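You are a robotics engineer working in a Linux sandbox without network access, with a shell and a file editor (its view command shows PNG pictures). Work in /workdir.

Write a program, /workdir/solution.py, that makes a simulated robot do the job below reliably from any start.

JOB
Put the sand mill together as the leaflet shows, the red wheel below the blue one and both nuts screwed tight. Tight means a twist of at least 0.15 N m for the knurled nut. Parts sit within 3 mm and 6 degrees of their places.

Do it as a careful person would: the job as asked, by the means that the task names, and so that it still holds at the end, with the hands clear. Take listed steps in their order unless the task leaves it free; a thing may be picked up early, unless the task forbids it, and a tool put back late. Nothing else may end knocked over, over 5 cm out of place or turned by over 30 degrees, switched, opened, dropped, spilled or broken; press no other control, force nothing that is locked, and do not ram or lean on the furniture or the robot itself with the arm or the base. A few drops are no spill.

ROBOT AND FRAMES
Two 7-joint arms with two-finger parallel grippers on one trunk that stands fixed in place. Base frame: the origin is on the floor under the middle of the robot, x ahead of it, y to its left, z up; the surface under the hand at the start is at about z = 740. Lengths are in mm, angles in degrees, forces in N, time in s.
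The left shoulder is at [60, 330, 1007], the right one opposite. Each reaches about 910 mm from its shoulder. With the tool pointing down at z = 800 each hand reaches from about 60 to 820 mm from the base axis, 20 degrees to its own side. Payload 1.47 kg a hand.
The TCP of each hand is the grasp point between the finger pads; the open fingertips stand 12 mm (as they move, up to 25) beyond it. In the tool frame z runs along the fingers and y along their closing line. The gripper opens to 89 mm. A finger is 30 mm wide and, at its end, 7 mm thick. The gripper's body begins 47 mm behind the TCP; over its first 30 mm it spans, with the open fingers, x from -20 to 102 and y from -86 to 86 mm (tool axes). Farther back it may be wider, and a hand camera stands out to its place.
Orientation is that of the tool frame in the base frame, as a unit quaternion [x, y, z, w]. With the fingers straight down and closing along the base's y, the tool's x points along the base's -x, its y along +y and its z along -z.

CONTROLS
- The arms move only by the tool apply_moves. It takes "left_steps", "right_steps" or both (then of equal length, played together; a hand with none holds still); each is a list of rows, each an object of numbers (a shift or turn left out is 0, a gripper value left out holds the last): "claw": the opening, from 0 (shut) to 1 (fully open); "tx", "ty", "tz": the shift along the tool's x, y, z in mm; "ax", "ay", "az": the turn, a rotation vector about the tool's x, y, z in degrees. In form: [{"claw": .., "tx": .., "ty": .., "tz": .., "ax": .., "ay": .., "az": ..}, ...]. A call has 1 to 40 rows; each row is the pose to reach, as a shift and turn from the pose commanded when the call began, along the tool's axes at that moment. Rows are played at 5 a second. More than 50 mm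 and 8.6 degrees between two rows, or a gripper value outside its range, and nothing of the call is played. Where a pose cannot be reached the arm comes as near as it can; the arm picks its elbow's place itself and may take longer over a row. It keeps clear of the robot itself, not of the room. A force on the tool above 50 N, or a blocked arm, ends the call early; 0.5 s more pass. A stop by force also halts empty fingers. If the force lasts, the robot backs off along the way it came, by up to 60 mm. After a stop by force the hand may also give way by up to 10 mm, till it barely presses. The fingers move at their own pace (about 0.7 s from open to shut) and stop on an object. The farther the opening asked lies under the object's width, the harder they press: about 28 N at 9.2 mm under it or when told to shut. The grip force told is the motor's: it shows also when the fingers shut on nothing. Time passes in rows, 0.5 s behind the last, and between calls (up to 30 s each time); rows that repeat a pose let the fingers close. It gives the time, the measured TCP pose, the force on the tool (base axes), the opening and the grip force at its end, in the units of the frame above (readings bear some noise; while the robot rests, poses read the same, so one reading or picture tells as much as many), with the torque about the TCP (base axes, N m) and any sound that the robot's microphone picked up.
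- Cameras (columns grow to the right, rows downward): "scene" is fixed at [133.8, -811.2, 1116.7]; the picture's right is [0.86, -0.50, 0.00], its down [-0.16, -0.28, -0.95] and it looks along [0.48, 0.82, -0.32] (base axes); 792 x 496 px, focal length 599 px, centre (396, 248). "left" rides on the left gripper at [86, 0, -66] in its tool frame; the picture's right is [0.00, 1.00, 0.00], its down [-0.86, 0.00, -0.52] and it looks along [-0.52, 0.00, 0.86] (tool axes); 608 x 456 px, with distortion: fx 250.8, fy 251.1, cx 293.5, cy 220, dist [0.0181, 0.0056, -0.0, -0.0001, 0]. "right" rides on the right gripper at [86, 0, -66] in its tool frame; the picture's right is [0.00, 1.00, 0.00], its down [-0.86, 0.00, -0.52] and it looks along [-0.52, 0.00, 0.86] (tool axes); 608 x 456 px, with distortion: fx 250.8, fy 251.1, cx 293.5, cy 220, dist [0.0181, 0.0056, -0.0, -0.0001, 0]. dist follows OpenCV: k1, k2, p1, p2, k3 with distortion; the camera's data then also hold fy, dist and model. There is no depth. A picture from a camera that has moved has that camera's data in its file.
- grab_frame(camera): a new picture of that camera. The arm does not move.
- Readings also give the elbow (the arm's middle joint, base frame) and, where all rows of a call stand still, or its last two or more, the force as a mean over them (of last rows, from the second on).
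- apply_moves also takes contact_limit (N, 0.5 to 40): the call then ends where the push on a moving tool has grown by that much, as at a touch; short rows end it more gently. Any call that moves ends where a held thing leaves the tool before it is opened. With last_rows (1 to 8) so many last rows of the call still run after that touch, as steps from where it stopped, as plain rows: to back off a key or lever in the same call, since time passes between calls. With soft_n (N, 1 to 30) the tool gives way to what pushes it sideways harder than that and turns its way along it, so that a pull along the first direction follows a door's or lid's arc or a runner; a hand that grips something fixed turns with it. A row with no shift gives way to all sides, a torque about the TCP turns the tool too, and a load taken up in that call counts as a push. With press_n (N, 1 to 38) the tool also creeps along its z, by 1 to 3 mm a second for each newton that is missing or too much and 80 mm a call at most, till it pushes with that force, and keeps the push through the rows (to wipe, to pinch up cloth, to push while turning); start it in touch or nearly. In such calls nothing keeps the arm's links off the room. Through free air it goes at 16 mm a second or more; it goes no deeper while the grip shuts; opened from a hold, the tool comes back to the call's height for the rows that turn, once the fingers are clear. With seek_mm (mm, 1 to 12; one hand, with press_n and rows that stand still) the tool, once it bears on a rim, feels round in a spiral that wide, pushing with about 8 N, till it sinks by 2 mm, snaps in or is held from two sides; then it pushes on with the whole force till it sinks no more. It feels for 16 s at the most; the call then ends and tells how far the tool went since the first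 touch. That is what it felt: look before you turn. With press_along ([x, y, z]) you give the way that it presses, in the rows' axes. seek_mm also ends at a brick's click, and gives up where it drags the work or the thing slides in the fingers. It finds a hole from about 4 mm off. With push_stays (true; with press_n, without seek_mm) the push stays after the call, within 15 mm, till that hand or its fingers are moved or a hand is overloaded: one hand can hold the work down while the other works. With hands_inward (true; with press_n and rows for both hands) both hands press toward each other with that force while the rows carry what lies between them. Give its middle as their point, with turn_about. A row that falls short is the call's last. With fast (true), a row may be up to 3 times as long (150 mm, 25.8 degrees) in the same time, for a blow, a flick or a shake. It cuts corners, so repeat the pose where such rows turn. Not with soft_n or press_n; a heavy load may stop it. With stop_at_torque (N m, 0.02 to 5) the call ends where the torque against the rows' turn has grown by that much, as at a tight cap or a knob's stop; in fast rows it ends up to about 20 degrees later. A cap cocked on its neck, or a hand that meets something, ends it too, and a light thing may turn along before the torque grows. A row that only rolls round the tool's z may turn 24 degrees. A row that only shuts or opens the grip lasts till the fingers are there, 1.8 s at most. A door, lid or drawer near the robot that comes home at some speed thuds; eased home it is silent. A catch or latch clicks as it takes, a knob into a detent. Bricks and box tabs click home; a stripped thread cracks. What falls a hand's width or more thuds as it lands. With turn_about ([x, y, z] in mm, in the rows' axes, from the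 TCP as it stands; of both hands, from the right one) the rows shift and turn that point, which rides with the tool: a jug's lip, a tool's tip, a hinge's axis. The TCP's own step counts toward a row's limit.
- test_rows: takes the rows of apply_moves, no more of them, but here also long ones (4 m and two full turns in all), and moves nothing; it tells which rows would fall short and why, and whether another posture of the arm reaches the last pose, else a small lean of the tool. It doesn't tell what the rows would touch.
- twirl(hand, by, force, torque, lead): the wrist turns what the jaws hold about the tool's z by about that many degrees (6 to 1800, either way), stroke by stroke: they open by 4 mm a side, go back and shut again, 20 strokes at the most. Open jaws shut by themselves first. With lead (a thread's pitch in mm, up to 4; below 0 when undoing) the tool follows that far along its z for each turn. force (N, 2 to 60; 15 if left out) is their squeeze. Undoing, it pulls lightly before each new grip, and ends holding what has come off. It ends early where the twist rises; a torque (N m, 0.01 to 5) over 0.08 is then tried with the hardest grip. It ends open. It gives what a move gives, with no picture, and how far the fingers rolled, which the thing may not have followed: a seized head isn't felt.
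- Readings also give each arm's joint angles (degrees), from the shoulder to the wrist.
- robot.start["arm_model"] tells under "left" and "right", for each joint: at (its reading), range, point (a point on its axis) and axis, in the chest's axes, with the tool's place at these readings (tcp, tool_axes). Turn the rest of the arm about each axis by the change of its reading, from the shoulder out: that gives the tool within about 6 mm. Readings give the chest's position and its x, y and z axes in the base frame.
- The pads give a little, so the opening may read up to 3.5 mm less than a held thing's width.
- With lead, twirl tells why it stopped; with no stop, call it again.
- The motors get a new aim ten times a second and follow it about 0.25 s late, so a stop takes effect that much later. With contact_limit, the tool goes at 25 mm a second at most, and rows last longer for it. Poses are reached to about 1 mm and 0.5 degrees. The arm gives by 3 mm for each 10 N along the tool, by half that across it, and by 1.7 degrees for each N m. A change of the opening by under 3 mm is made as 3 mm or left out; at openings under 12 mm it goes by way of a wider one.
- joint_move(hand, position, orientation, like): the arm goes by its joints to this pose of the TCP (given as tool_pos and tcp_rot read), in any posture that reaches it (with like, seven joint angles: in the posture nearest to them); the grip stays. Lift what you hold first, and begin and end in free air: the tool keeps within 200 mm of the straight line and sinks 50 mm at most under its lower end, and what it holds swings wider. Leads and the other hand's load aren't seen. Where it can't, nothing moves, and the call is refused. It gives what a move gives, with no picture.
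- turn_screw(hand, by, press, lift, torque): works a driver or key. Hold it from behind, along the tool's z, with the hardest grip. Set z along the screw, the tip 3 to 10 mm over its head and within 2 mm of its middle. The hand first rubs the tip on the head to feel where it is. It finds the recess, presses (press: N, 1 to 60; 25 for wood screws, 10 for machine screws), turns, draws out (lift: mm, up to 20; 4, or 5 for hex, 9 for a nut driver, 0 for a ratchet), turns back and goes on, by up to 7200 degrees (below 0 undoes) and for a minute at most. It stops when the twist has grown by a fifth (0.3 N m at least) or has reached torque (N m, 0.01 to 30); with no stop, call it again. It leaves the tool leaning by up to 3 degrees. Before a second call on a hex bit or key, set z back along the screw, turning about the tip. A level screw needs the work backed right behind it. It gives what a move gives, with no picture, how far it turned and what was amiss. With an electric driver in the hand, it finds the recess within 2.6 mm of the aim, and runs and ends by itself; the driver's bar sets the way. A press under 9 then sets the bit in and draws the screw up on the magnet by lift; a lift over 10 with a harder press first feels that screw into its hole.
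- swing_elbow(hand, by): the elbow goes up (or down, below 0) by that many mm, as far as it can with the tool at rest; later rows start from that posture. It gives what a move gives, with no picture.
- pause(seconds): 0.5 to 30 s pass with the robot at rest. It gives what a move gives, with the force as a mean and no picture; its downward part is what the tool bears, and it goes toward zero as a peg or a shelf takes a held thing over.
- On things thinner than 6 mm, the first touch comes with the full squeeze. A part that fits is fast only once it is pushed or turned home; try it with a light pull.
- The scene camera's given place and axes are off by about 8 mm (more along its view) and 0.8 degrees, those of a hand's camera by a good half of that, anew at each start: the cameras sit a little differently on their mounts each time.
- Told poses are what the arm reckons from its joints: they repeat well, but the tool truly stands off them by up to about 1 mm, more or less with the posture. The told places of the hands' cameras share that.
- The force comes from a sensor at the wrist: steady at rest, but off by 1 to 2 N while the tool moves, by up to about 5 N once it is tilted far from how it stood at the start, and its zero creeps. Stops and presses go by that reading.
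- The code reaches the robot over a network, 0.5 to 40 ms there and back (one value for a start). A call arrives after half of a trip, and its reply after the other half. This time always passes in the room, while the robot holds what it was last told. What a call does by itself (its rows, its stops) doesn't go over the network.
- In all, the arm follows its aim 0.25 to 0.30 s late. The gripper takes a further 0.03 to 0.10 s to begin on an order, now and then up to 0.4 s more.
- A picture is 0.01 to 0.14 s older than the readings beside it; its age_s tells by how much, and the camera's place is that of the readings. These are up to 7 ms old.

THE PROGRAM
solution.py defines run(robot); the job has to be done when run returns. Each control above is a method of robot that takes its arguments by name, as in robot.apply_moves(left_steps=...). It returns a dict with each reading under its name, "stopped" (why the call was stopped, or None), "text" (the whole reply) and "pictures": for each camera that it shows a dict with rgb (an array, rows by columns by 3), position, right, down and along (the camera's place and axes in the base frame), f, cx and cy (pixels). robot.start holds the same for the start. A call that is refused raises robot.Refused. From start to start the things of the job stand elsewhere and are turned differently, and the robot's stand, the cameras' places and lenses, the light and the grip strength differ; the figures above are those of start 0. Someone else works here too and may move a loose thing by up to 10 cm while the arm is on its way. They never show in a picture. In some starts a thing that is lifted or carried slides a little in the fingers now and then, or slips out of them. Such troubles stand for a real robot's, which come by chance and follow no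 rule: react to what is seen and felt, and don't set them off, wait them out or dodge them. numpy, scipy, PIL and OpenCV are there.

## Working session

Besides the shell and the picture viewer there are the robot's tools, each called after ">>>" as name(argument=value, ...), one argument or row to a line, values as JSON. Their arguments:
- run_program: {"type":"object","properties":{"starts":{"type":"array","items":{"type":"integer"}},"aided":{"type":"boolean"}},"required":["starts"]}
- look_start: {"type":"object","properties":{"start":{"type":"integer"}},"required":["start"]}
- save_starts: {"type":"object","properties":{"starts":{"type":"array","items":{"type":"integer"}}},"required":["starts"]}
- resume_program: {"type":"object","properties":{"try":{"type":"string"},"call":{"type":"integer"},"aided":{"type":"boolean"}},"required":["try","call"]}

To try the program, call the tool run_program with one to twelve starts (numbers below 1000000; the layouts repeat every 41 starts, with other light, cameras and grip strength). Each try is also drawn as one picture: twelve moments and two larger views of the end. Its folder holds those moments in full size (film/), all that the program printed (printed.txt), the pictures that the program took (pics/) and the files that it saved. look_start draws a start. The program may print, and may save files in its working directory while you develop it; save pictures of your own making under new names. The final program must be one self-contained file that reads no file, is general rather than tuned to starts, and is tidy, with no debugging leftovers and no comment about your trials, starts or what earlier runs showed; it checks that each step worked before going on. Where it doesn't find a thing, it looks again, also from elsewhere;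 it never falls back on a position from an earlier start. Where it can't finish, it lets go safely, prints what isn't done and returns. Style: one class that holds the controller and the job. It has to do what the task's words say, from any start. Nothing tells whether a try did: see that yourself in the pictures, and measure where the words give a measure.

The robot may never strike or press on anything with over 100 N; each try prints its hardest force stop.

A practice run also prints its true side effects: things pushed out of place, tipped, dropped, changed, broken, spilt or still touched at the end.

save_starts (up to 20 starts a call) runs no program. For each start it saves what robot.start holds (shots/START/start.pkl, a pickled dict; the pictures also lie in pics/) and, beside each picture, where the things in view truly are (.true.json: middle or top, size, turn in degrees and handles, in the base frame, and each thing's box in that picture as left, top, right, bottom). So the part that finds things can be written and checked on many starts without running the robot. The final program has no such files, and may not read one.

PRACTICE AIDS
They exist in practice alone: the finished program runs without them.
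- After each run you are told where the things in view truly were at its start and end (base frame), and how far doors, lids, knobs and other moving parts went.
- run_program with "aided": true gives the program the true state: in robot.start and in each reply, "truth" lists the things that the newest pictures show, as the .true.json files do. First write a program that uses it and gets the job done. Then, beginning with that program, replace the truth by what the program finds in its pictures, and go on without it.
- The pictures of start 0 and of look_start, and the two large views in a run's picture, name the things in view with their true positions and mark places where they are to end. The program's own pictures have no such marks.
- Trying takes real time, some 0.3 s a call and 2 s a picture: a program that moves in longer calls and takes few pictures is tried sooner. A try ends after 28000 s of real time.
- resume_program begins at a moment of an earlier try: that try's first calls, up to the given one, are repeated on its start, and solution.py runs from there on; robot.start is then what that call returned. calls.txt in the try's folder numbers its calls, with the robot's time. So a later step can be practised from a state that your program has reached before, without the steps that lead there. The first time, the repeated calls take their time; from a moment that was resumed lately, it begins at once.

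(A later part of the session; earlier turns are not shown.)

```bash
cd /workdir && sed -n 125,240p runs/033_start3/log.txt | cut -c1-220; ls runs/033_start3 runs/033_start3/film
```

```text
  #37 look left v14 view-aim [0.19 0.31 0.3 ] [-0.08  0.12 -0.14]
  #38 96.5s cpu27 joint_move l n0  pos[630.9, 122.1, 867.4] q[17, 32, 3, 90, -2, 58, -119] F[0.0, 0.1, 0.2] M[-0.02, -0.02, 0.01] w88.8/0.2  miss[0.09 0.41 0.4 ][-0.19  0.18  0.24]
  #39 look left v15 view-aim [0.09 0.41 0.4 ] [-0.13  0.16  0.14]
adjust left [-1.46 -2.19 -3.48 -0.1   0.02  0.07] [array([629.46, 120.56, 762.  ,  -0.  ,  -0.  ,   3.3 ])] 0.96
  mill [ 0.02  0.05 -0.35 -0.    0.01  0.  ] 0.95
plan tub left 5.4 [497.34 -94.87 774.21 -55.68 161.13   4.87] [630.09 110.1  791.21 118.36 125.38 -10.36] True
  #40 98.9s cpu28 apply_moves l n2  pos[630.9, 122.1, 867.4] q[17, 32, 3, 90, -2, 58, -119] F[0.0, 0.1, 0.2] M[-0.02, -0.03, 0.01] w62.9/0.0  miss[0.09 0.41 0.4 ][-0.19  0.18  0.24]
  #41 100.3s cpu28 joint_move l n0  pos[490.3, -100.3, 868.3] q[46, 32, 3, 90, -14, 58, -86] F[-0.3, 0.1, 0.1] M[-0.03, -0.04, 0.0] w62.9/0.1  miss[ 0.47  0.47 -0.07][ 0.34 -0.08 -0.  ]
  #42 101.2s cpu28 joint_move l n0  pos[489.7, -100.5, 828.6] q[46, 35, 3, 92, -15, 53, -85] F[-0.1, 0.3, -0.2] M[-0.05, -0.01, 0.01] w62.9/0.0  miss[-0.13  0.27  0.23][ 0.2  -0.   -0.15]
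  #43 look left v16 view-aim [-0.13  0.27  0.23] [ 0.2   0.13 -0.1 ]
   follow 0.93 0.93 [-2.01 -0.95 -0.19]
  sight [-2.01 -0.95 -0.19] [ 0.   -0.02 -0.28] 0.93
  #44 102.0s cpu29 apply_moves l n1  pos[488.0, -101.8, 828.6] q[46, 35, 3, 92, -15, 53, -85] F[-0.2, 0.2, 0.1] M[-0.05, -0.04, 0.0] w62.9/0.0  miss[ 0.25 -0.11  0.42][0.2  0.02 0.13]
  #45 106.4s cpu29 apply_moves l n19 {'contact_limit': 6} pos[495.7, -95.8, 774.3] q[46, 40, 1, 93, -15, 47, -85] F[-0.4, 0.1, 0.4] M[-0.04, -0.06, 0.01] w62.9/0.2  miss[0.38 0.02 0.28][0.19 0.02 0.24]
  #46 107.5s cpu29 apply_moves l n2  pos[495.7, -95.8, 774.2] q[46, 40, 1, 93, -15, 47, -85] F[-0.4, 0.1, 0.3] M[-0.04, -0.06, 0.01] w42.9/0.0  miss[0.38 0.02 0.18][0.19 0.02 0.24]
  #47 108.7s cpu29 apply_moves l n2  pos[495.7, -95.8, 774.2] q[46, 40, 1, 93, -15, 47, -85] F[-0.5, 0.1, 0.3] M[-0.03, -0.07, 0.01] w62.9/0.0  miss[0.38 0.02 0.18][0.19 0.02 0.24]
  #48 109.9s cpu29 apply_moves l n3  pos[490.0, -99.7, 808.7] q[46, 36, 2, 93, -14, 51, -85] F[-0.3, 0.1, 0.3] M[-0.02, -0.04, 0.0] w62.9/0.2  miss[-0.5  -0.15  0.22][0.19 0.02 0.24]
SETBACK the tub isn't between the pads
  #49 110.9s cpu29 pause l n0 {'seconds': 0.5} pos[490.3, -99.6, 808.5] q[46, 36, 2, 93, -14, 51, -85] F[-0.2, 0.2, 0.3] M[-0.04, -0.04, 0.0] w62.9/0.1 
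  #50 116.2s cpu29 joint_move l n0  pos[400.1, 400.3, 1070.2] q[-13, -26, 1, 125, 0, 81, 148] F[-0.4, 0.3, 0.1] M[-0.06, -0.06, 0.01] w62.9/0.0  miss[0.1 0.3 0.2][ 0.11 -0.02  0.08]
  #51 look left v17 view-aim [0.1 0.3 0.2] [0.04 0.01 0.08]
  #52 118.0s cpu29 joint_move l n0  pos[539.9, 400.1, 1069.9] q[-7, 1, -2, 99, 0, 80, 102] F[-0.6, 0.3, 0.1] M[-0.06, -0.09, 0.02] w62.9/0.0  miss[-0.1  0.1 -0.1][ 0.16  0.03 -0.05]
  #53 look left v18 view-aim [-0.1  0.1 -0.1] [ 0.15  0.14 -0.15]
  #54 119.8s cpu29 joint_move l n0  pos[619.9, 219.6, 1069.9] q[11, 19, 0, 75, 0, 86, 151] F[-0.5, 0.3, 0.0] M[-0.06, -0.07, 0.01] w62.9/0.1  miss[-0.1 -0.4 -0.1][ 0.11 -0.04 -0.13]
  #55 look left v19 view-aim [-0.1 -0.4 -0.1] [-0.   -0.06 -0.16]
  #56 126.2s cpu29 joint_move l n0  pos[590.0, 109.7, 1070.4] q[21, 20, 2, 74, 0, 86, -137] F[-0.3, 0.2, 0.2] M[-0.04, -0.06, 0.01] w62.9/0.1  miss[ 0.  -0.3  0.4][-0.13  0.09  0.15]
  #57 look left v20 view-aim [ 0.  -0.3  0.4] [-0.16  0.12  0.05]
  #58 128.0s cpu29 joint_move l n0  pos[419.7, 129.7, 1070.2] q[29, -13, 0, 114, 0, 79, -151] F[-0.2, 0.1, -0.1] M[-0.02, -0.06, 0.01] w62.9/0.0  miss[-0.3 -0.3  0.2][ 0.   -0.23 -0.11]
  #59 look left v21 view-aim [-0.3 -0.3  0.2] [ 0.01 -0.14 -0.09]
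  #60 133.6s cpu29 joint_move l n0  pos[300.0, 500.6, 1090.2] q[-37, -36, 1, 128, 1, 87, 94] F[-0.5, 0.1, 0.1] M[-0.02, -0.09, 0.01] w62.9/0.1  miss[0.  0.6 0.2][-0.05 -0.1  -0.05]
  #61 135.6s cpu29 joint_move r n0  pos[400.7, -399.8, 1069.6] q[-13, -26, 1, 125, 0, 81, 148] F[-0.2, 0.1, -0.1] M[-0.02, -0.02, 0.01] w88.8/0.1  miss[ 0.7  0.2 -0.4][ 0.02 -0.11  0.04]
  #62 look right v22 view-aim [ 0.7  0.2 -0.4] [ 0.05 -0.04 -0.08]
  #63 137.3s cpu29 joint_move r n0  pos[541.1, -399.5, 1069.3] q[-7, 1, -1, 99, 0, 80, 102] F[0.2, 0.1, -0.3] M[-0.02, 0.04, 0.01] w88.8/0.0  miss[ 1.1  0.5 -0.7][-0.16  0.03 -0.11]
  #64 look right v23 view-aim [ 1.1  0.5 -0.7] [-0.18  0.11 -0.16]
  #65 139.1s cpu29 joint_move r n0  pos[620.7, -219.0, 1069.8] q[12, 20, 0, 75, 0, 86, 151] F[-0.1, 0.0, 0.0] M[-0.01, 0.02, 0.01] w88.8/0.1  miss[ 0.7  1.  -0.2][-0.    0.   -0.12]
  #66 look right v24 view-aim [ 0.7  1.  -0.2] [-0.04  0.07 -0.1 ]
  #67 145.6s cpu29 joint_move r n0  pos[590.5, -109.9, 1070.2] q[22, 20, 1, 74, 0, 86, -137] F[-0.1, 0.0, 0.0] M[-0.01, -0.01, 0.01] w88.8/0.0  miss[0.5 0.1 0.2][ 0.11 -0.02 -0.15]
  #68 look right v25 view-aim [0.5 0.1 0.2] [ 0.03 -0.03 -0.12]
  #69 147.2s cpu29 joint_move r n0  pos[419.7, -129.3, 1070.3] q[29, -13, 0, 114, 0, 79, -151] F[-0.2, 0.1, 0.3] M[-0.01, -0.01, -0.01] w88.8/0.1  miss[-0.3  0.7  0.3][ 0.23 -0.    0.11]
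  #70 look right v26 view-aim [-0.3  0.7  0.3] [0.23 0.   0.01]
  mill [ 0.29 -0.07  0.15  0.    0.   -0.03] 0.87
review sieve 4 0.84 0.84
review funnel 4 0.87 0.87
review nut 2 4 0.97 0.97
review nut 1 4 1.0 1.0
review bridge 4 0.82 0.82
review blue wheel 4 0.86 0.86
review red wheel 4 0.87 0.87
review side 2 4 0.92 0.42
review side 1 4 0.88 0.66
review tub 4 0.12 0.0
    guess [468.94  -0.77 771.96 -58.3  167.24  -0.84] 0.89 0.75
    guess [470.05  -0.35 741.65   0.49  -1.48  38.25] 0.85 0.85
    guess [ 486.17   -1.51  759.75 -119.17   14.05  120.85] 0.4 0.17
    guess [469.26  -0.17 771.69 160.58 -78.09   3.87] 0.88 0.75
    guess [470.06  -0.37 741.71   0.42  -1.44  38.29] 0.85 0.85
    guess [470.8   17.2  767.    74.32  65.89 -74.32] 0.4 0.34
found tub [470.05  -0.35 741.65   0.49  -1.48  38.25] 0.85
plan tub left 5.56 [ 469.3    -0.92  775.84   56.34 -162.46    4.21] [ 630.41  110.07  791.21 -178.96   -5.11  -15.66] True
  #71 151.4s cpu33 apply_moves l n2  pos[300.0, 500.2, 1090.1] q[-37, -36, 1, 128, 1, 87, 94] F[-0.5, 0.1, -0.1] M[-0.03, -0.08, 0.01] w62.9/0.0  miss[0.  0.2 0.1][ 0.06 -0.15 -0.16]
  #72 157.0s cpu33 joint_move r n0  pos[300.7, -499.6, 1089.9] q[-36, -35, 0, 128, 0, 87, 94] F[-0.1, 0.1, -0.1] M[-0.03, -0.01, 0.01] w88.8/0.1  miss[ 0.7  0.4 -0.1][0.1  0.05 0.16]
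  #73 161.8s cpu33 joint_move l n0  pos[475.3, 3.7, 830.0] q[32, 22, 3, 111, 10, 49, -113] F[-0.2, 0.1, 0.0] M[-0.02, -0.03, 0.02] w62.9/0.1  miss[-0.35 -0.41 -0.24][-0.12  0.11 -0.22]
  #74 look left v27 view-aim [-0.35 -0.41 -0.24] [-0.2   0.2  -0.21]
   follow 0.82 0.82 [-0.76 -0.23 -0.14]
  sight [-0.76 -0.23 -0.14] [-0.03  0.    0.3 ] 0.82
  #75 162.7s cpu33 apply_moves l n1  pos[475.2, 3.9, 829.9] q[32, 22, 3, 111, 10, 49, -112] F[-0.1, 0.0, 0.0] M[0.0, -0.03, 0.02] w62.9/0.1  miss[ 0.33 -0.06 -0.2 ][-0.17  0.09  0.1 ]
  #76 167.1s cpu33 apply_moves l n19 {'contact_limit': 6} pos[468.6, -0.8, 775.4] q[33, 28, 4, 113, 10, 42, -113] F[-0.6, 0.2, -0.5] M[-0.03, -0.08, 0.01] w62.9/0.1  miss[ 0.06  0.34 -0.31][-0.1   0.24  0.09]
  #77 168.2s cpu33 apply_moves l n2  pos[468.4, -1.0, 775.5] q[33, 28, 4, 113, 10, 41, -112] F[-0.2, 0.2, 0.0] M[-0.03, -0.05, 0.01] w54.0/25.8  miss[-0.14  0.14 -0.21][-0.05 -0.23  0.11]
  #78 169.6s cpu33 apply_moves l n3  pos[468.7, -1.1, 806.3] q[33, 24, 4, 113, 9, 45, -112] F[0.0, 0.0, -0.3] M[-0.01, 0.0, 0.01] w54.0/25.8  miss[0.16 0.04 0.59][-0.05 -0.23  0.11]
  #79 look left v28 view-aim [0.16 0.04 0.59] [-0.01 -0.23  0.09]
   follow 0.64 0.95 [ 1.04  0.85 -3.18]
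  grip [-0.68  0.01  3.16 -0.02 -1.9  -0.05] 0.95
plan tub left 5.04 [ 468.54   -1.14  805.71   56.76 -162.31    4.28] [ 630.42  110.08  794.44 -178.6    -5.03  -18.6 ] True
  #80 174.1s cpu34 joint_move l n0  pos[617.9, 109.5, 883.2] q[23, 22, 0, 105, -8, 42, 31] F[-0.4, -0.1, -0.3] M[-0.01, -0.06, 0.0] w54.0/26.0  miss[-0.18  0.15  0.04][ 0.01  0.06 -0.34]
  #81 175.0s cpu34 joint_move l n0  pos[630.4, 110.5, 824.1] q[23, 30, -1, 104, -8, 36, 32] F[-0.4, 0.1, -0.2] M[-0.04, -0.04, 0.0] w54.0/25.4  miss[-0.02  0.42 -0.34][0.07 0.06 0.24]
  #82 look left v29 view-aim [-0.02  0.42 -0.34] [0.04 0.12 0.14]
   follow 0.94 0.94 [-0.   -0.07 -0.08]
  grip [-0.05  0.03  0.07 -0.07  0.04  0.05] 0.94
  mill [ 0.08  0.18 -0.22 -0.    0.    0.02] 1.0
  off [  0.12  -0.2  -17.58] [ 0.02 -0.08 -0.06]
  #83 176.9s cpu34 apply_moves l n6 {'contact_limit': 6} pos[630.8, 110.4, 806.2] q[23, 32, -1, 104, -8, 33, 32] F[-0.2, 0.0, 0.0] M[-0.01, -0.03, 0.02] w54.0/26.3  miss[ 0.28  0.1  -0.32][0.01 0.02 0.16]
  #84 look left v30 view-aim [ 0.28  0.1  -0.32] [-0.02  0.11  0.06]
   follow 0.91 0.91 [ 0.03 -0.07 -0.04]
  grip [-0.02  0.05  0.03 -0.04  0.06  0.01] 0.91
  mill [ 0.08 -0.21 -0.18 -0.    0.01 -0.04] 0.99
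  off [-0.18 -0.27  0.36] [ 0.05 -0.04 -0.09]
  #85 177.8s cpu34 apply_moves l n1 {'contact_limit': 6} pos[630.9, 110.4, 803.1] q[23, 32, -1, 104, -8, 33, 32] F[-0.1, 0.2, -0.1] M[-0.03, -0.02, 0.01] w54.0/25.5  miss[ 0.5   0.29 -0.46][-0.03 -0.04  0.18]
  lag [0.28 0.27]
  #86 178.5s cpu34 apply_moves l n1 {'contact_limit': 6} pos[629.8, 110.0, 802.1] q[23, 32, -1, 105, -8, 33, 32] F[-0.3, 0.2, -0.2] M[-0.04, -0.04, 0.02] w54.0/25.5  miss[-0.4   0.08  0.04][-0.03 -0.04  0.18]
  lag [-0.82 -0.13]
  #87 179.3s cpu34 apply_moves l n1 {'contact_limit': 6} pos[630.9, 110.6, 802.9] q[23, 32, -1, 104, -8, 33, 32] F[-0.3, 0.4, -0.2] M[-0.06, -0.05, 0.0] w54.0/26.2  miss[ 0.13  0.58 -0.66][-0.03 -0.04  0.18]
  lag [0.28 0.47]
  #88 180.1s cpu34 apply_moves l n1 {'contact_limit': 6} pos[631.0, 109.3, 801.6] q[23, 32, -1, 104, -8, 33, 32] F[-0.3, 0.3, 0.0] M[-0.05, -0.04, 0.01] w54.0/25.9  miss[ 0.43 -0.39 -0.46][-0.03 -0.04  0.18]
  lag [ 0.38 -0.83]
  #89 180.8s cpu34 apply_moves l n1 {'contact_limit': 6} pos[630.8, 110.6, 803.8] q[23, 32, -1, 104, -8, 33, 32] F[-0.1, 0.3, -0.2] M[-0.05, 0.0, -0.01] w54.0/25.9  miss[0.49 0.33 0.24][-0.03 -0.04  0.18]
  lag [0.18 0.47]
  #90 181.6s cpu34 apply_moves l n1 {'contact_limit': 6} pos[629.8, 109.8, 802.3] q[23, 32, -1, 105, -8, 33, 32] F[-0.2, 0.2, 0.0] M[-0.04, -0.03, 0.0] w54.0/25.5  miss[-0.38 -0.15  0.24][-0.03 -0.04  0.18]
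  lag [-0.82 -0.33]
  #91 183.2s cpu34 apply_moves l n4 {'contact_limit': 6} pos[630.9, 109.6, 795.5] q[24, 33, -2, 105, -9, 32, 33] F[-0.5, 0.4, 0.5] M[-0.04, -0.04, -0.02] w54.0/25.8 stopped in row 4 (left hand): the force on the tool cha
     TEXT ["stopped in row 4 (left hand): the force on the tool changed by as much as was asked; the commanded pose now lies on the row's line, as far along as the tool got"] miss[ 0.72 -0.35  4.94][ 0.09 -0.26  0.19]
  short [ 0.28 -0.53  0.94]
  #92 184.4s cpu34 apply_moves l n2  pos[630.4, 110.5, 795.5] q[23, 33, -1, 104, -8, 32, 32] F[-0.3, 0.2, 0.1] M[-0.05, -0.05, 0.01] w62.9/0.1  miss[-0.5  0.9  0. ][-0.13  0.45 -0.01]
  #93 185.5s cpu34 apply_moves l n3  pos[622.6, 109.2, 829.9] q[24, 28, -1, 106, -8, 36, 32] F[-0.2, 0.1, -0.2] M[-0.01, -0.04, 0.01] w62.9/0.1  miss[-1.    0.17  0.17][-0.12  0.34 -0.01]
  #94 look left v31 view-aim [-1.    0.17  0.17] [-0.18  0.41 -0.07]
  mill [-0.02 -0.01 -0.15 -0.    0.01  0.04] 0.99
   follow 0.89 0.89 [ 0.   -0.54  0.04]
  placed tub [-0.08 -0.54  0.03] 0.32 0.89
plan side 1 left 5.26 [ 711.26  293.53  905.81 -127.39  127.08    0.05] [ 587.3   138.6   905.68 -179.93   -5.17   -0.  ] True
  #95 187.1s cpu34 apply_moves l n2  pos[622.9, 109.4, 829.9] q[24, 28, -1, 106, -8, 36, 32] F[-0.3, 0.2, 0.0] M[-0.03, -0.05, 0.0] w74.0/0.1  miss[-0.7   0.37  0.17][-0.12  0.34 -0.01]
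  #96 190.2s cpu34 joint_move l n0  pos[641.4, 297.3, 1066.7] q[1, 22, 3, 72, -1, 86, -86] F[-0.5, -0.1, -0.1] M[-0.01, -0.08, 0.0] w74.0/0.1  miss[ 0.07 -0.06 -0.43][-0.07 -0.14  0.02]
  #97 191.3s cpu34 joint_move l n0  pos[711.0, 292.9, 978.0] q[2, 39, 3, 60, -2, 81, -86] F[0.0, 0.0, 0.1] M[-0.02, -0.03, 0.04] w74.0/0.1  miss[-0.22 -0.54  0.87][-0.07  0.02  0.02]
  #98 look left v32 view-aim [-0.22 -0.54  0.87] [-0.05  0.04  0.01]
   follow 0.95 0.95 [ 0.57 -0.28 -0.11]
  sight [ 0.57 -0.28 -0.11] [ 0.09  0.08 -0.28] 0.95
  #99 192.1s cpu35 apply_moves l n1  pos[712.5, 292.6, 976.6] q[2, 40, 3, 59, -2, 81, -86] F[-0.3, 0.2, -0.1] M[-0.04, -0.06, 0.02] w74.0/0.1  miss[ 0.42 -0.12 -0.4 ][-0.16 -0.21 -0.18]
  #100 197.5s cpu35 apply_moves l n24 {'contact_limit': 6} pos[712.0, 292.7, 905.7] q[3, 40, 1, 70, -1, 70, -87] F[-0.1, 0.1, 0.3] M[-0.03, -0.01, 0.02] w74.0/0.1  miss[-0.01 -0.22  0.02][-0.16 -0.21 -0.18]
runs/033_start3:
calls.txt
dev.pkl
film
film.png
log.txt
pics
printed.txt
solution.py

runs/033_start3/film:
00_0s.png
01_26s.png
02_75s.png
03_97s.png
04_126s.png
05_167s.png
06_209s.png
07_268s.png
08_337s.png
09_399s.png
10_654s.png
11_825s.png
```

```bash
cd /workdir && cat src/50_job.py
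```

```text
# ---------------------------------------------------------------- the controller and the job

PARKED = (300, 500, 1090, -50)  # x, y, z and yaw of the left hand; the right hand's are mirrored
WAITING = (470, 380, 1130, -50)  # over the table, for a hand that holds a part
SURVEYS = (((400, 400, 1070, -20), (540, 400, 1070, -70), (620, 220, 1070, -40), (590, 110, 1070, 20), (420, 130, 1070, 0)),
           ((340, 470, 1100, 70), (560, 500, 1060, 120), (630, 300, 1070, 180), (560, 30, 1070, 110), (350, 60, 1090, 150)))
SUPPORTS = (TABLE, TABLE + 18)  # the heights at which loose parts mostly rest
LEAD_IN = 5.0  # how far a nut sinks over its stud before the thread takes
PITCH = 1.0
TIGHT = 0.25  # N m
OFFSETS = np.pad(np.r_[[(0, 0)], circle(1.8, count=5)], ((0, 0), (0, 1)))  # where a part is tried, round about its seat
PATIENCE = 10  # so many setbacks are borne for each part


def require(condition, trouble):
    if not condition:
        raise RuntimeError(trouble)


class SandMill:
    def __init__(self, robot):
        self.robot = robot
        self.state = dict(robot.start)
        self.kit = make_kit()
        self.arms = {hand: make_arm(robot.start, hand) for hand in HANDS}
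        self.aim = {hand: self.tool(hand) for hand in HANDS}
        self.fix = {hand: np.zeros(6) for hand in HANDS}
        self.fixtures = [(shape(block((200, -900, TABLE), (1200, 900, 1010))), EYE)]  # until the table has been seen
        self.ground = None
        self.poses = {}
        self.seated = []
        self.held = None
        self.setbacks = 0

    def kind(self, name):
        return self.kit[name.split()[0]]

    def seat(self, name):
        return self.poses["base"] @ STEPS[name][0]

    def obstacles(self, *left_out):
        return self.fixtures + [(self.kind(name).form, T) for name, T in self.poses.items() if name not in left_out]

    def missing(self):
        return [name for name in STEPS if name not in self.seated]

    def fast(self, name):
        """Whether a part can't have left its seat: it is screwed tight, or bears a part that is still in its own."""
        return name in self.seated and (self.kind(name).screwed or any(name in STEPS[other][1] for other in self.seated))

    def holds(self, hand):
        return bool(self.held) and self.held.hand == hand

    def free_hands(self):
        return [hand for hand in HANDS if not self.holds(hand)]

    def set_mill(self, T):
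        self.poses["base"] = pose((*T[:2, 3], self.poses["base"][2, 3]), (0, 0, yaw_of(T)))
        self.poses.update({name: self.seat(name) for name in self.seated})

    # ------------------------------------------------------------ moving

    def call(self, control, **arguments):
        self.state.update(getattr(self.robot, control)(**arguments))
        log_call(self, control, arguments)  # dev
        held = self.held
        if held and self.opening(held.hand) < held.hold.width - 8:
            self.held, self.poses[held.name] = None, held.origin
            raise RuntimeError(f"the {held.name} has slipped out of the fingers")
        return self.state["stopped"]

    def tool(self, hand):
        return pose(self.state[hand + "_tool_pos"], Rotation.from_quat(self.state[hand + "_tcp_rot"]).as_rotvec(degrees=True))

    def opening(self, hand):
        return float(np.clip(round(self.state[hand + "_grip_width"]), 0, FULLY_OPEN))

    def spot(self, hand, x, y, z, yaw):
        side = self.arms[hand].side
        return pose((x, side * y, z), (0, 0, side * yaw)) @ DOWN

    def play(self, hand, poses, opening=None, **options):
        """Leads a hand through the poses, one a row. Returns why it was stopped, if it was."""
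        steps = inv(self.aim[hand]) @ np.array(poses)
        rows = [dict(zip(("tx", "ty", "tz", "ax", "ay", "az"), map(float, values))) for values in np.c_[steps[:, :3, 3], turn_of(steps)]]
        if opening is not None:
            rows[0]["claw"] = float(np.clip(opening / FULLY_OPEN, 0, 1))
        stopped = self.call("apply_moves", **{hand + "_steps": rows}, **options)
        self.aim[hand] = poses[-1]
        log_miss(self, hand)  # dev
        if stopped or "press_n" in options or norm((self.tool(hand) - self.aim[hand])[:3, 3]) > 1.3:
            self.aim[hand] = self.tool(hand)
        snap(self)  # dev
        return stopped

    def move(self, hand, goal, reach=12.0, **options):
        return self.play(hand, line(self.aim[hand], goal, reach), **options)

    def ease(self, hand, goal):
        """Like move, but slowly, on a way on which the hand and what it holds should touch nothing."""
        start = self.aim[hand]
        if self.move(hand, goal, 3, contact_limit=6):
            self.move(hand, start)
            raise RuntimeError(f"something is in the way of the {hand} hand")

    def press(self, hand, poses, force):
        """Leads a hand through the poses while it presses straight down."""
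        self.play(hand, poses, press_n=force, press_along=(-self.aim[hand][2, :3]).tolist())

    def jaws(self, hand, opening):
        self.play(hand, [self.aim[hand]] * 2, opening)

    def swing(self, hand, goal, halvings=2):
        """Goes by the joints to a pose, into the posture that the plans are made for; in halves if the robot won't at once."""
        q = inverse(self.arms[hand], goal[None])[0][0]
        try:
            stopped = self.call("joint_move", hand=hand, position=goal[:3, 3].tolist(),
                                orientation=Rotation.from_matrix(goal[:3, :3]).as_quat().tolist(), like=q.tolist())
        except self.robot.Refused:
            log("REFUSED", p6(goal), q, __import__("sys").exc_info()[1])  # dev
            require(halvings, f"the {hand} arm can't get there")
            for stop in (forward(self.arms[hand], (q + self.state[hand + "_joint angles"])[None] / 2)[0][0], goal):
                self.swing(hand, stop, halvings - 1)
            return
        self.aim[hand] = self.tool(hand) if stopped else goal
        log_miss(self, hand)  # dev
        require(not stopped, stopped)

    def go(self, hand, goal):
        """Takes a hand, with what it holds, round all things to a pose."""
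        balls = gripper(self.opening(hand))
        if self.holds(hand):
            cloud = put(inv(self.held.hold.tool), self.kind(self.held.name).form.cloud)
            balls = np.vstack([balls, np.c_[cloud, np.ones(len(cloud))]])
        routes = (route(self.arms[hand], self.aim[hand], self.state[hand + "_joint angles"], goal, balls, self.obstacles(), *care)
                  for care in ((20, 0), (9, 0), (9, 60), (3, 0), (3, 100)))
        stops = next(filter(None, routes), None)
        require(stops, f"the {hand} hand has no free way")
        for stop in stops:
            self.swing(hand, stop)

    def park(self, hand):
        spot = self.spot(hand, *WAITING if self.holds(hand) else PARKED)
        if norm((self.aim[hand] - spot)[:3, 3]) > 10:
            self.go(hand, spot)

    def travel(self, hand, goal):
        """Like go, once the other hand has made way."""
        self.park(HANDS[hand == HANDS[0]])
        self.go(hand, goal)

    def wake(self):
        for hand in HANDS:
            self.move(hand, shifted(self.aim[hand], UP * max(1100 - self.aim[hand][2, 3], 0)), 30, opening=FULLY_OPEN)
            self.park(hand)

    # ------------------------------------------------------------ looking

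    def look(self, hand):
        picture = self.robot.grab_frame(camera=hand)["pictures"][hand]
        view = make_view(picture, hand, self.tool(hand)[:3, 3], self.opening(hand), self.fix[hand])
        log_view(self, picture, view)  # dev
        return view

    def survey(self, stops):
        """Pictures of the whole table."""
        views = []
        for hand in self.free_hands():
            for stop in stops:
                self.travel(hand, self.spot(hand, *stop))
                views.append(self.look(hand))
        return views

    def study(self, hand, point, away, leans=(0, -20, 20)):
        """Pictures of a point from up to three sides, with the tool so far away."""
        poses = aimed(point, away, leans)
        q, strain = inverse(self.arms[hand], poses)
        usable = (strain < 0.6) & (room(self.arms[hand], q, gripper(self.opening(hand)), self.obstacles()).min(1) > 20)
        poses, rolls, views = poses[usable], q[usable, 6], []
        if len(poses):
            for k in sorted({np.abs(rolls - roll).argmin() for roll in (-120, 0, 120)}, key=lambda k: -self.arms[hand].side * rolls[k]):
                self.travel(hand, poses[k])
                views.append(self.look(hand))
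        return views

    def adjust(self, hand, views, guesses, stages):
        """Finds how a hand's camera sits on its mount. Of several guesses at the things in view, the best one is returned."""
        views = [view for view in views if view.hand == hand]
        (self.fix[hand], poses), share = best(calibrate(guess, views, self.fix[hand], stages) for guess in guesses)
        for view in views:
            set_camera(view, self.fix[hand])
        log("adjust", hand, self.fix[hand], [p6(T) for T in poses[:1]], share)  # dev
        return poses

    def find_scene(self, views):
        """Finds the base, the rack with the sides and the leaflet, and sets the cameras right by them. Tells if it did."""
        base, rack = self.kit["base"], self.kit["rack"]
        for hand in HANDS:
            self.adjust(hand, views, [[]], (20,) + COARSE + FINE)
        B, sure = search(base, views, [], TABLE)
        log("found base", sure)  # dev
        if sure < 0.15:
            return False
        for hand in HANDS:
            B, = self.adjust(hand, views, [[(base, B @ turn)] for turn in spun((0, 90, 180, 270))], COARSE + FINE)
        R, sure = search(rack, views, [(base.form, B)], TABLE)
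        log("found rack", sure)  # dev
        if sure < 0.25:
            return False
        for hand in HANDS:
            B, R = self.adjust(hand, views, [[(base, B), (rack, R)]], FINE)
        fixtures = [(form, R) for form in make_fixtures()]
        leaflet = find_leaflet(views, fixtures + [(base.form, B), (rack.form, R)])
        if leaflet:
            self.fixtures = fixtures + [leaflet]
            self.poses = {"base": B, "side 1": R @ RACK_SLOTS[0], "side 2": R @ RACK_SLOTS[1]}
        return bool(leaflet)

    def lost(self):
        return [name for name in SOUGHT if name not in self.poses and not (self.held and self.held.name == name)]

    def find_parts(self, views):
        """Seeks the parts whose places aren't known, and from near by those that don't show plainly. Tells if all are known."""
        doubtful = {}
        for name in self.lost():
            T, sure = best(search(self.kind(name), views, self.obstacles(), support) for support in SUPPORTS)
            log("found", name, T is not None and p6(T), sure)  # dev
            if sure > 0.65:
                self.poses[name] = T
            else:
                doubtful[name] = (T, sure)
        for name, found in doubtful.items():
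            kind, others = self.kind(name), self.obstacles()
            T, sure = best([found, search(kind, views, others, None)])
            log("rough", name, T is not None and p6(T), sure)  # dev
            if sure > 0.1:
                self.poses[name] = T
                close = views + [view for hand in self.free_hands() for view in self.study(hand, middle_of(kind, T), 120)]
                T, sure = best([judge(kind, T, close, others)]
                               + [search(kind, close, others, support) for support in SUPPORTS + (None,)])
                log("close", name, T is not None and p6(T), sure)  # dev
                del self.poses[name]
            if sure > 0.25:
                self.poses[name] = T
        return not self.lost()

    def explore(self):
        views = []
        for stops in SURVEYS:
            views += self.survey(stops)
            if (self.poses or self.find_scene(views)) and self.find_parts(views):
                break
        require(self.poses, "the base, the sides or the leaflet can't be made out")
        self.ground = cv2.convexHull(np.vstack([put(T, form.cloud)[:, :2] for form, T in self.obstacles()]).astype(np.float32))
        for hand in HANDS[::-1]:
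            views += self.study(hand, self.poses["base"][:3, 3], 105)
            self.poses["base"], = self.adjust(hand, views, [[(self.kit["base"], self.poses["base"])]], FINE)
        require(self.sight_mill(views[-3:]), "the base doesn't show plainly")

    def sight_mill(self, views, hiding=(), bare=False):
        """Sets the mill's pose to what the views show of it, or of its bare base. Tells if it shows near where it was."""
        start, names = self.poses["base"], ["base"] + ([] if bare else self.seated)
        pairs = [(name, view, self.obstacles(name) + list(hiding)) for name in names for view in views]

        def sights(x):
            moved = start @ pose(x[:3], x[3:]) @ inv(start)
            return [(self.kind(name), moved @ self.poses[name], view, view.pose, others) for name, view, others in pairs]

        x, share = fit(sights, (5, 5, 0.3, 0.05, 0.05, 3), FINE)
        if share < 0.8:
            x, share = best([(x, share), fit(sights, (15, 15, 0.3, 0.05, 0.05, 10), COARSE + FINE)])
        log("  mill", x, share)  # dev
        if share > 0.55:
            self.set_mill(start @ pose(x[:3], x[3:]))
        return share > 0.55

    def sight_seat(self, name, view, hiding):
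        """The pose of a part's seat, going by the parts that bear it."""
        require(self.sight_mill([view], hiding), "the mill isn't where it was")
        seat, shifts = self.seat(name), []
        for bearer in STEPS[name][1]:
            T, share = refine(self.kind(bearer), self.poses[bearer], [view], self.obstacles(bearer) + hiding, SEATED, FINE)
            log("  bearer", bearer, (T @ inv(self.poses[bearer]) @ seat - seat)[:3, 3], share)  # dev
            if share > 0.6:
                shifts.append((T @ inv(self.poses[bearer]) @ seat - seat)[:3, 3])
        return shifted(seat, np.mean(shifts or [0], 0))

    def sight_grip(self, view):
        """Sets the hold to how the part sits between the pads in a view. Returns the part's shape and pose."""
        kind, hold = self.kind(self.held.name), self.held.hold
        sags = np.outer(range(0, 41, 4), view.tool[:3, :3] @ (view.tool[2, :3] * (-1, 0, -1)))
        T, share = follow(kind, view.tool @ inv(hold.tool), [view], [], GRIPPED, SLID, view.tool, sags)
        log("  grip", p6(inv(view.tool) @ T @ hold.tool), share)  # dev
        hold.tool = inv(T) @ view.tool
        return kind.form, T

    def sight_seated(self, name, views):
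        """Tells whether a part shows in its seat; if not, its pose is set to where it seems to be."""
        kind, seat = self.kind(name), self.seat(name)
        T, share = follow(kind, seat, views, self.obstacles(name), SEATED, LOOSE)
        shift = norm(middle_of(kind, T) - middle_of(kind, seat))
        turn = angle_between(T[:3, 2], seat[:3, 2]) if kind.round else norm(turn_of(T @ inv(seat)))
< truncated lines 303-356 >
... """The next leg of a part's way to its seat or, given shapes `aside`, to a free place away from them; or None."""
        kind, others = self.kind(name), self.obstacles(name)
        start = self.aim[self.held.hand] @ inv(self.held.hold.tool) if self.held else self.poses[name]
        seat, leg = self.seat(name) if aside is None else None, None
        for rests in ([], kind.rests[:1], kind.rests)[seat is None:]:
            if leg is None or leg.effort > 16:
                stops = table_stops(kind, rests, self.ground, others + (aside or []))
                leg = plan(self.arms, kind, start, seat, stops, others, self.held, min(self.setbacks, 3))
        leg and log("plan", name, leg.hand, leg.effort, p6(leg.start @ leg.hold.tool), p6(leg.end @ leg.hold.tool), leg.seated)  # dev
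        return leg

    def shove(self, name):
        """Draws a part toward free space, under the tips of shut fingers."""
        points, others = put(self.poses[name], self.kind(name).form.cloud), self.obstacles(name)
        shift, top = escape(points, others, self.ground), points[:, 2].max()
        poses = aimed((*points.mean(0)[:2], top), fingertip(0), (0, -20, 20, -40, 40))
        poses = shifted(poses, 13 * np.sign(poses[:, 2, :1].round(2)) * poses[:, :3, 0])  # the tips' lower corner touches
        cost = np.array([sum(toil(self.arms[hand], shifted(poses, by), 0, others) for by in (0, shift, 40 * UP))
                         for hand in HANDS]) + (angle_between(poses[:, :3, 2], -UP) / 35) ** 2
        require(np.isfinite(cost.min()), f"no hand gets at the {name}")
        side, k = divmod(cost.argmin(), len(poses))
        hand = HANDS[side]
        log("shove", name, hand, shift, p6(poses[k]))  # dev
        self.jaws(hand, 0)
        self.travel(hand, raised(poses[k], 40))
        self.move(hand, raised(poses[k], -min(top - TABLE - 6, 25)), 2, contact_limit=3)
        self.press(hand, line(self.aim[hand], shifted(self.aim[hand], shift), 3), 3)
        self.move(hand, raised(self.aim[hand], 40))
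        self.jaws(hand, FULLY_OPEN)
        del self.poses[name]

    def grasp(self, name, leg):
        """Shuts a hand on a part. Tells if it did; it doesn't if the part shows too far from where the leg begins."""
        hand, hold = leg.hand, leg.hold
        self.jaws(hand, hold.open)
        self.travel(hand, leg.start @ hold.tool @ standoff(hold, False))
        view = self.look(hand)
        T, share = follow(self.kind(name), leg.start, [view], self.obstacles(name), NEAR, NEAR)
        log("  sight", p6(T)[:3] - p6(leg.start)[:3], turn_of(T @ inv(leg.start)), share)  # dev
        require(share > 0.55, f"the {name} isn't where it was")
        self.poses[name] = T = right_way_up(T, view) if self.kind(name).screwed else T
        if norm((T - leg.start)[:3, 3]) > 6:
            return False
        self.move(hand, T @ hold.tool @ standoff(hold, False))
        self.ease(hand, T @ hold.tool)
        self.jaws(hand, hold.width - 11)
        if abs(self.state[hand + "_grip_width"] - hold.width) > 3:
            self.let_go(hand, hold)
            raise RuntimeError(f"the {name} isn't between the pads")
        return True

    def let_go(self, hand, hold):
        self.jaws(hand, hold.open)
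        goal = self.aim[hand] @ standoff(hold, True)
        for _ in range(2):
            if norm((goal - self.aim[hand])[:3, 3]) > 2:
                self.move(hand, goal)

    def take(self, name, leg):
        """Grasps and lifts a part. One that stays behind in the fingers is let go where it was."""
        hand, entry = leg.hand, self.kind(name).entry
        if self.grasp(name, leg):
            origin = self.poses.pop(name)
            self.held = Record(name=name, hand=hand, hold=variant(leg.hold), origin=origin, setbacks=0)
            stopped = self.move(hand, raised(self.aim[hand], entry + LIFT))
            require(not stopped, stopped)
            rise = (self.sight_grip(self.look(hand))[1] - origin)[2, 3]
            if rise < entry + 3:
                self.move(hand, raised(self.aim[hand], -rise), 2, contact_limit=4)
                self.release(origin)

    def release(self, T):
        """Lets go of the held part, which has the pose T."""
        held, self.held = self.held, None
        self.poses[held.name] = T
        self.let_go(held.hand, held.hold)

    def set_down(self, leg):
        hand, hold = leg.hand, self.held.hold
        self.travel(hand, raised(leg.end @ hold.tool, LIFT))
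        self.sight_grip(self.look(hand))
        self.ease(hand, raised(leg.end @ hold.tool, 12))
        self.move(hand, raised(leg.end @ hold.tool, -4), 2, contact_limit=4)
        self.release(leg.end)

    def abandon(self):
        """Lowers the held part onto whatever is under it, and lets go."""
        hand = self.held.hand
        self.move(hand, raised(self.aim[hand], TABLE - self.aim[hand][2, 3]), contact_limit=4)
        self.release(self.tool(hand) @ inv(self.held.hold.tool))

    def line_up(self, twin):
        """Brings the held part by sight to just over its seat. Returns the seat; None if the part has slid in the fingers."""
        name, hand, hold = self.held.name, self.held.hand, self.held.hold
        before = hold.tool
        for _ in range(4):
            view = self.look(hand)
            seat = self.sight_seat(name, view, [self.sight_grip(view)]) @ twin
            if apart(before, hold.tool) > 3:
                return None
            over = raised(seat @ hold.tool, self.kind(name).entry + 7)
            miss = (view.tool - over)[:3, 3]
            log("  off", -miss, turn_of(over @ inv(view.tool)))  # dev
            if norm(miss) < 2:
                return seat
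            self.ease(hand, raised(over, max(miss[2], 0) * (norm(miss * LEVEL) > 5)))
        raise RuntimeError(f"the {name} can't be lined up with its seat")

    def short_of(self, goal):
        """How far the held part stands above a pose. Unless that is next to nothing, a look tells if it has slid."""
        hand, hold = self.held.hand, self.held.hold
        if abs((self.tool(hand) - goal @ hold.tool)[2, 3]) > 1.5:
            self.sight_grip(self.look(hand))
        log("  short", (self.tool(hand) - goal @ hold.tool)[:3, 3])  # dev
        return (self.tool(hand) @ inv(hold.tool) - goal)[2, 3]

    def tip_in(self, seat):
        """Dips a corner of the held tub into the recess, draws it into the recess's own corner and rights the tub."""
        hand, over = self.held.hand, raised(seat, self.kit["tub"].entry + 2)
        dipped, drawn, righted = (tipped(over, *by) @ self.held.hold.tool for by in ((-4, 5), (5, 5), (5, 0)))
        self.move(hand, raised(self.aim[hand], 4))
        self.move(hand, dipped)
        self.press(hand, [*[dipped] * 6, *line(dipped, drawn, 0.9), *line(drawn, righted, swing=0.6), *[righted] * 5], 4)

    def lower(self, seat):
        """Lowers the held part into a seat, a nut till its thread takes. Tells if it is far enough in to be let go."""
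        hand, kind = self.held.hand, self.kind(self.held.name)
        goal = raised(seat, (kind.entry - LEAD_IN) * kind.screwed)
        home = goal @ self.held.hold.tool
        for height in (4, 2.5, 4, 2.5, 4, 2.5):
            offset = (self.aim[hand] - home - 0.7 * (self.tool(hand) - home))[:3, 3] * LEVEL
            self.ease(hand, shifted(seat @ self.held.hold.tool, offset + (kind.entry + height) * UP))
            log("  lag", (self.tool(hand) - home)[:2, 3])  # dev
            if norm((self.tool(hand) - home)[:2, 3]) < 0.35:
                break
        self.move(hand, raised(self.aim[hand], (home - self.aim[hand])[2, 3] - 4), 3, contact_limit=6)
        if self.short_of(goal) <= 2.2:
            return True
        if self.held.name == "tub":
            self.tip_in(seat)
        else:
            self.press(hand, [shifted(self.aim[hand], step) for step in spiral(2.5)], 6)
        return self.short_of(goal) < (3.2 if kind.screwed else max(2.2, kind.entry - 5))

    def twirl(self, hand, way, **options):
        """Turns a nut on (way 1) or off (way -1) till that ends by itself. Returns why it did, and the turns made."""
        turns = 0
        for _ in range(5):
            stopped = self.call("twirl", hand=hand, by=1800 * way, lead=PITCH * way, **options)
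            self.aim[hand] = self.tool(hand)
            turns += abs(self.state["fingers rolled"]) / 360
            if stopped:
                break
        return stopped or "", turns

    def screw(self):
        """Screws the held nut tight. If it jams before it is down, or takes no thread, it is undone and held again."""
        hand, hold = self.held.hand, self.held.hold
        stopped, turns = self.twirl(hand, 1, force=15, torque=TIGHT)
        log("  turns", turns, stopped)  # dev
        if "torque asked for" in stopped and turns * PITCH > 0.6 * (self.kit["nut"].entry - LEAD_IN):
            return True
        self.twirl(hand, -1, force=40)
        self.jaws(hand, hold.width - 11)
        return False

    def mount(self, leg):
        """Puts the held part into its seat."""
        name, hand, hold = self.held.name, self.held.hand, self.held.hold
        kind, twin = self.kind(name), inv(self.seat(name)) @ leg.end
        self.travel(hand, raised(leg.end @ hold.tool, kind.entry + LIFT))
        for offset in OFFSETS:
            seat = self.line_up(twin)
            if seat is None:
                return
            over = self.aim[hand]
            if self.lower(shifted(seat, offset)) and (not kind.screwed or self.screw()):
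                self.release(seat)
                if not kind.screwed:
                    self.confirm(name, hand)
                self.seated.append(name)
                self.setbacks = 0
                return
            self.move(hand, raised(self.aim[hand], (over - self.aim[hand])[2, 3] + 4))
        raise RuntimeError(f"the {name} doesn't go home")

    def carry(self, name, aside=None):
        """Does the next step of a part's way to its seat or, given shapes `aside`, to a free place away from them."""
        require(self.held or name in self.poses, f"the {name} can't be found")
        leg = self.way_for(name, aside)
        if leg is None:
            if not self.held and apart(self.poses[name], self.seat(name)) > 10 and not self.way_for(name, []):
                self.shove(name)
            raise RuntimeError(f"no hand could bring the {name} to its place")
        if not self.held:
            self.take(name, leg)
        elif leg.seated:
            self.mount(leg)
        else:
            self.set_down(leg)

    def put_away(self):
        self.carry(self.held.name, [])

    def fetch_base(self):
        """Draws the base nearer if its seats lie out of reach; what lies in its way is first put aside. Tells if it had to."""
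        base, B = self.kit["base"], self.poses["base"]
        if strain_at(self.arms, self.kit, B[None])[0] < 1:
            return False
        loose = {name: (self.kind(name).form, T) for name, T in self.poses.items() if name != "base"}
        shift = workplace(self.arms, self.kit, B, self.ground, self.fixtures, loose.values())
        require(shift is not None, "there is no place for the base within reach")
        log("shift", shift)  # dev
        for name, thing in loose.items():
            if clearance(lane(base, B, shift), [thing]).min() < 6:
                aside = [(base.form, shifted(B, share * shift)) for share in (0.5, 1)]
                self.carry(name, aside)
                if self.held:
                    self.carry(name, aside)
                return True
        leg = plan(self.arms, base, B, None, [shifted(B, shift)], self.obstacles("base"), None, min(self.setbacks, 3))
        require(leg, "no hand reaches the base")
        if self.grasp("base", leg):
            start = self.aim[leg.hand]
            self.move(leg.hand, shifted(start, shift + UP), 8, contact_limit=20)
            self.set_mill(shifted(self.poses["base"], (self.aim[leg.hand] - start)[:3, 3]))
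            self.let_go(leg.hand, leg.hold)
            require(self.sight_mill([self.look(leg.hand)]), "the base hasn't followed the hand")
        return True

    # ------------------------------------------------------------ the job

    def inspect(self):
        """Looks at the finished mill from several sides; a part that shows out of its seat counts as loose again."""
        point = put(self.poses["base"], (0, 0, 130))
        hand = min(HANDS, key=lambda hand: norm(point - self.arms[hand].points[0]))
        views = self.study(hand, point, 170, (50, -50, 35, -35))
        require(self.sight_mill(views), "the mill isn't where it was")
        for name in reversed(STEPS):
            near = showing(self.kind(name), self.seat(name), views, self.obstacles(name), least=0.5)
            if near and not self.fast(name) and not self.sight_seated(name, near):
                self.seated.remove(name)
        require(not self.missing(), "a part has come out of its seat")

    def advance(self):
        """Does the next thing that is to be done. Tells whether there is more."""
        if not self.missing():
            self.inspect()
            return False
        if self.ground is None:
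            self.wake()
            self.explore()
        elif self.held and self.held.setbacks > 1:
            self.put_away()
        elif self.held:
            self.carry(self.held.name)
        elif self.seated or not self.fetch_base():
            self.carry(self.missing()[0])
        return True

    def recover(self):
        """Lets the arms come to rest after a setback, and looks at everything anew."""
        self.call("pause", seconds=0.5)
        self.aim = {hand: self.tool(hand) for hand in HANDS}
        if self.ground is not None:
            self.review()

    def attempt(self, *actions):
        """Does the actions in turn till one meets with trouble. Returns the last one's result, or None after trouble."""
        try:
            return [action() for action in actions][-1]
        except (RuntimeError, self.robot.Refused) as trouble:
            print("Setback:", trouble)
            log("SETBACK", trouble)  # dev
            self.setbacks += 1
            if self.held:
                self.held.setbacks += 1

    def build(self):
        more = True
        for _ in range(12 * len(STEPS)):
            more = self.attempt(self.advance) if more else self.attempt(self.recover, self.advance)
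            if more is False or self.setbacks >= PATIENCE:
                break
        for action in (self.put_away, self.abandon):
            if self.held:
                self.attempt(action)
        for hand in HANDS:
            self.attempt(partial(self.park, hand))
        missing = self.missing()
        print("Not in place: " + ", ".join(missing) if missing else "The sand mill is built, and both nuts are tight.")


def run(robot):
    SandMill(robot).build()
```

```bash
cd /workdir && sed -n 296,360p src/50_job.py; cat runs/033_start3/printed.txt | tail -40 | cut -c1-250
```

```text
    def sight_seated(self, name, views):
        """Tells whether a part shows in its seat; if not, its pose is set to where it seems to be."""
        kind, seat = self.kind(name), self.seat(name)
        T, share = follow(kind, seat, views, self.obstacles(name), SEATED, LOOSE)
        shift = norm(middle_of(kind, T) - middle_of(kind, seat))
        turn = angle_between(T[:3, 2], seat[:3, 2]) if kind.round else norm(turn_of(T @ inv(seat)))
        log("  placed", name, middle_of(kind, T) - middle_of(kind, seat), turn, share)  # dev
        sits = share > 0.5 and shift < 3 and turn < 4
        self.poses[name] = seat if sits else T
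        return sits

    def confirm(self, name, hand):
        """Makes sure that the part just put in sits in its seat: at a glance, or else from several sides."""
        views = [self.look(hand)]
        if not (self.sight_mill(views) and self.sight_seated(name, views)):
            views = self.study(hand, middle_of(self.kind(name), self.seat(name)), 110)
            require(self.sight_mill(views), "the mill isn't where it was")
            require(self.sight_seated(name, views), f"the {name} doesn't sit right")

    def find_mill(self, views):
        """Finds the mill anew, wherever it stands."""
        base, before = self.kit["base"], self.poses["base"]
        B, _ = search(base, views, self.fixtures, TABLE)
        if B is not None:
            near = showing(base, B, views, self.fixtures)
            self.set_mill(best(refine(base, B @ turn, near, [], FLAT) for turn in spun((0, 90, 180, 270)))[0])
            if self.sight_mill(near, bare=True):
                return True
        self.set_mill(before)
        return False

    def recheck(self, name, views):
        """Forgets where a part is if the views show that it has gone."""
        kind, others, seated = self.kind(name), self.obstacles(name), name in self.seated
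        near = showing(kind, self.poses[name], views, others, least=0.5 if seated else 0.15)
        T, share = refine(kind, self.poses[name], near, others, SEATED if seated else NEAR, FINE)
        log("review", name, len(near), share, sureness(kind, T, share, near, others))  # dev
        if near and (share < 0.3 if seated else share < 0.6 or sureness(kind, T, share, near, others) < 0.2):
            del self.poses[name]
            self.seated = [other for other in self.seated if other != name]
        elif not seated:
            self.poses[name] = T

    def review(self):
        """Looks over the table again, till the mill and all loose parts are found."""
        views = []
        for stops in SURVEYS:
            views += self.survey(stops)
            near = showing(self.kit["base"], self.poses["base"], views, self.fixtures)
            if self.sight_mill(near) or self.sight_mill(near, bare=True) or self.find_mill(views):
                for name in reversed(STEPS):
                    if name in self.poses and not self.fast(name):
                        self.recheck(name, views)
                if self.find_parts(views):
                    return

    # ------------------------------------------------------------ handling

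    def way_for(self, name, aside):
        """The next leg of a part's way to its seat or, given shapes `aside`, to a free place away from them; or None."""
        kind, others = self.kind(name), self.obstacles(name)
        start = self.aim[self.held.hand] @ inv(self.held.hold.tool) if self.held else self.poses[name]
        seat, leg = self.seat(name) if aside is None else None, None
        for rests in ([], kind.rests[:1], kind.rests)[seat is None:]:
Setback: the tub isn't between the pads
The sand mill is built, and both nuts are tight.
t 824.6 cpu 71 pics 81
```

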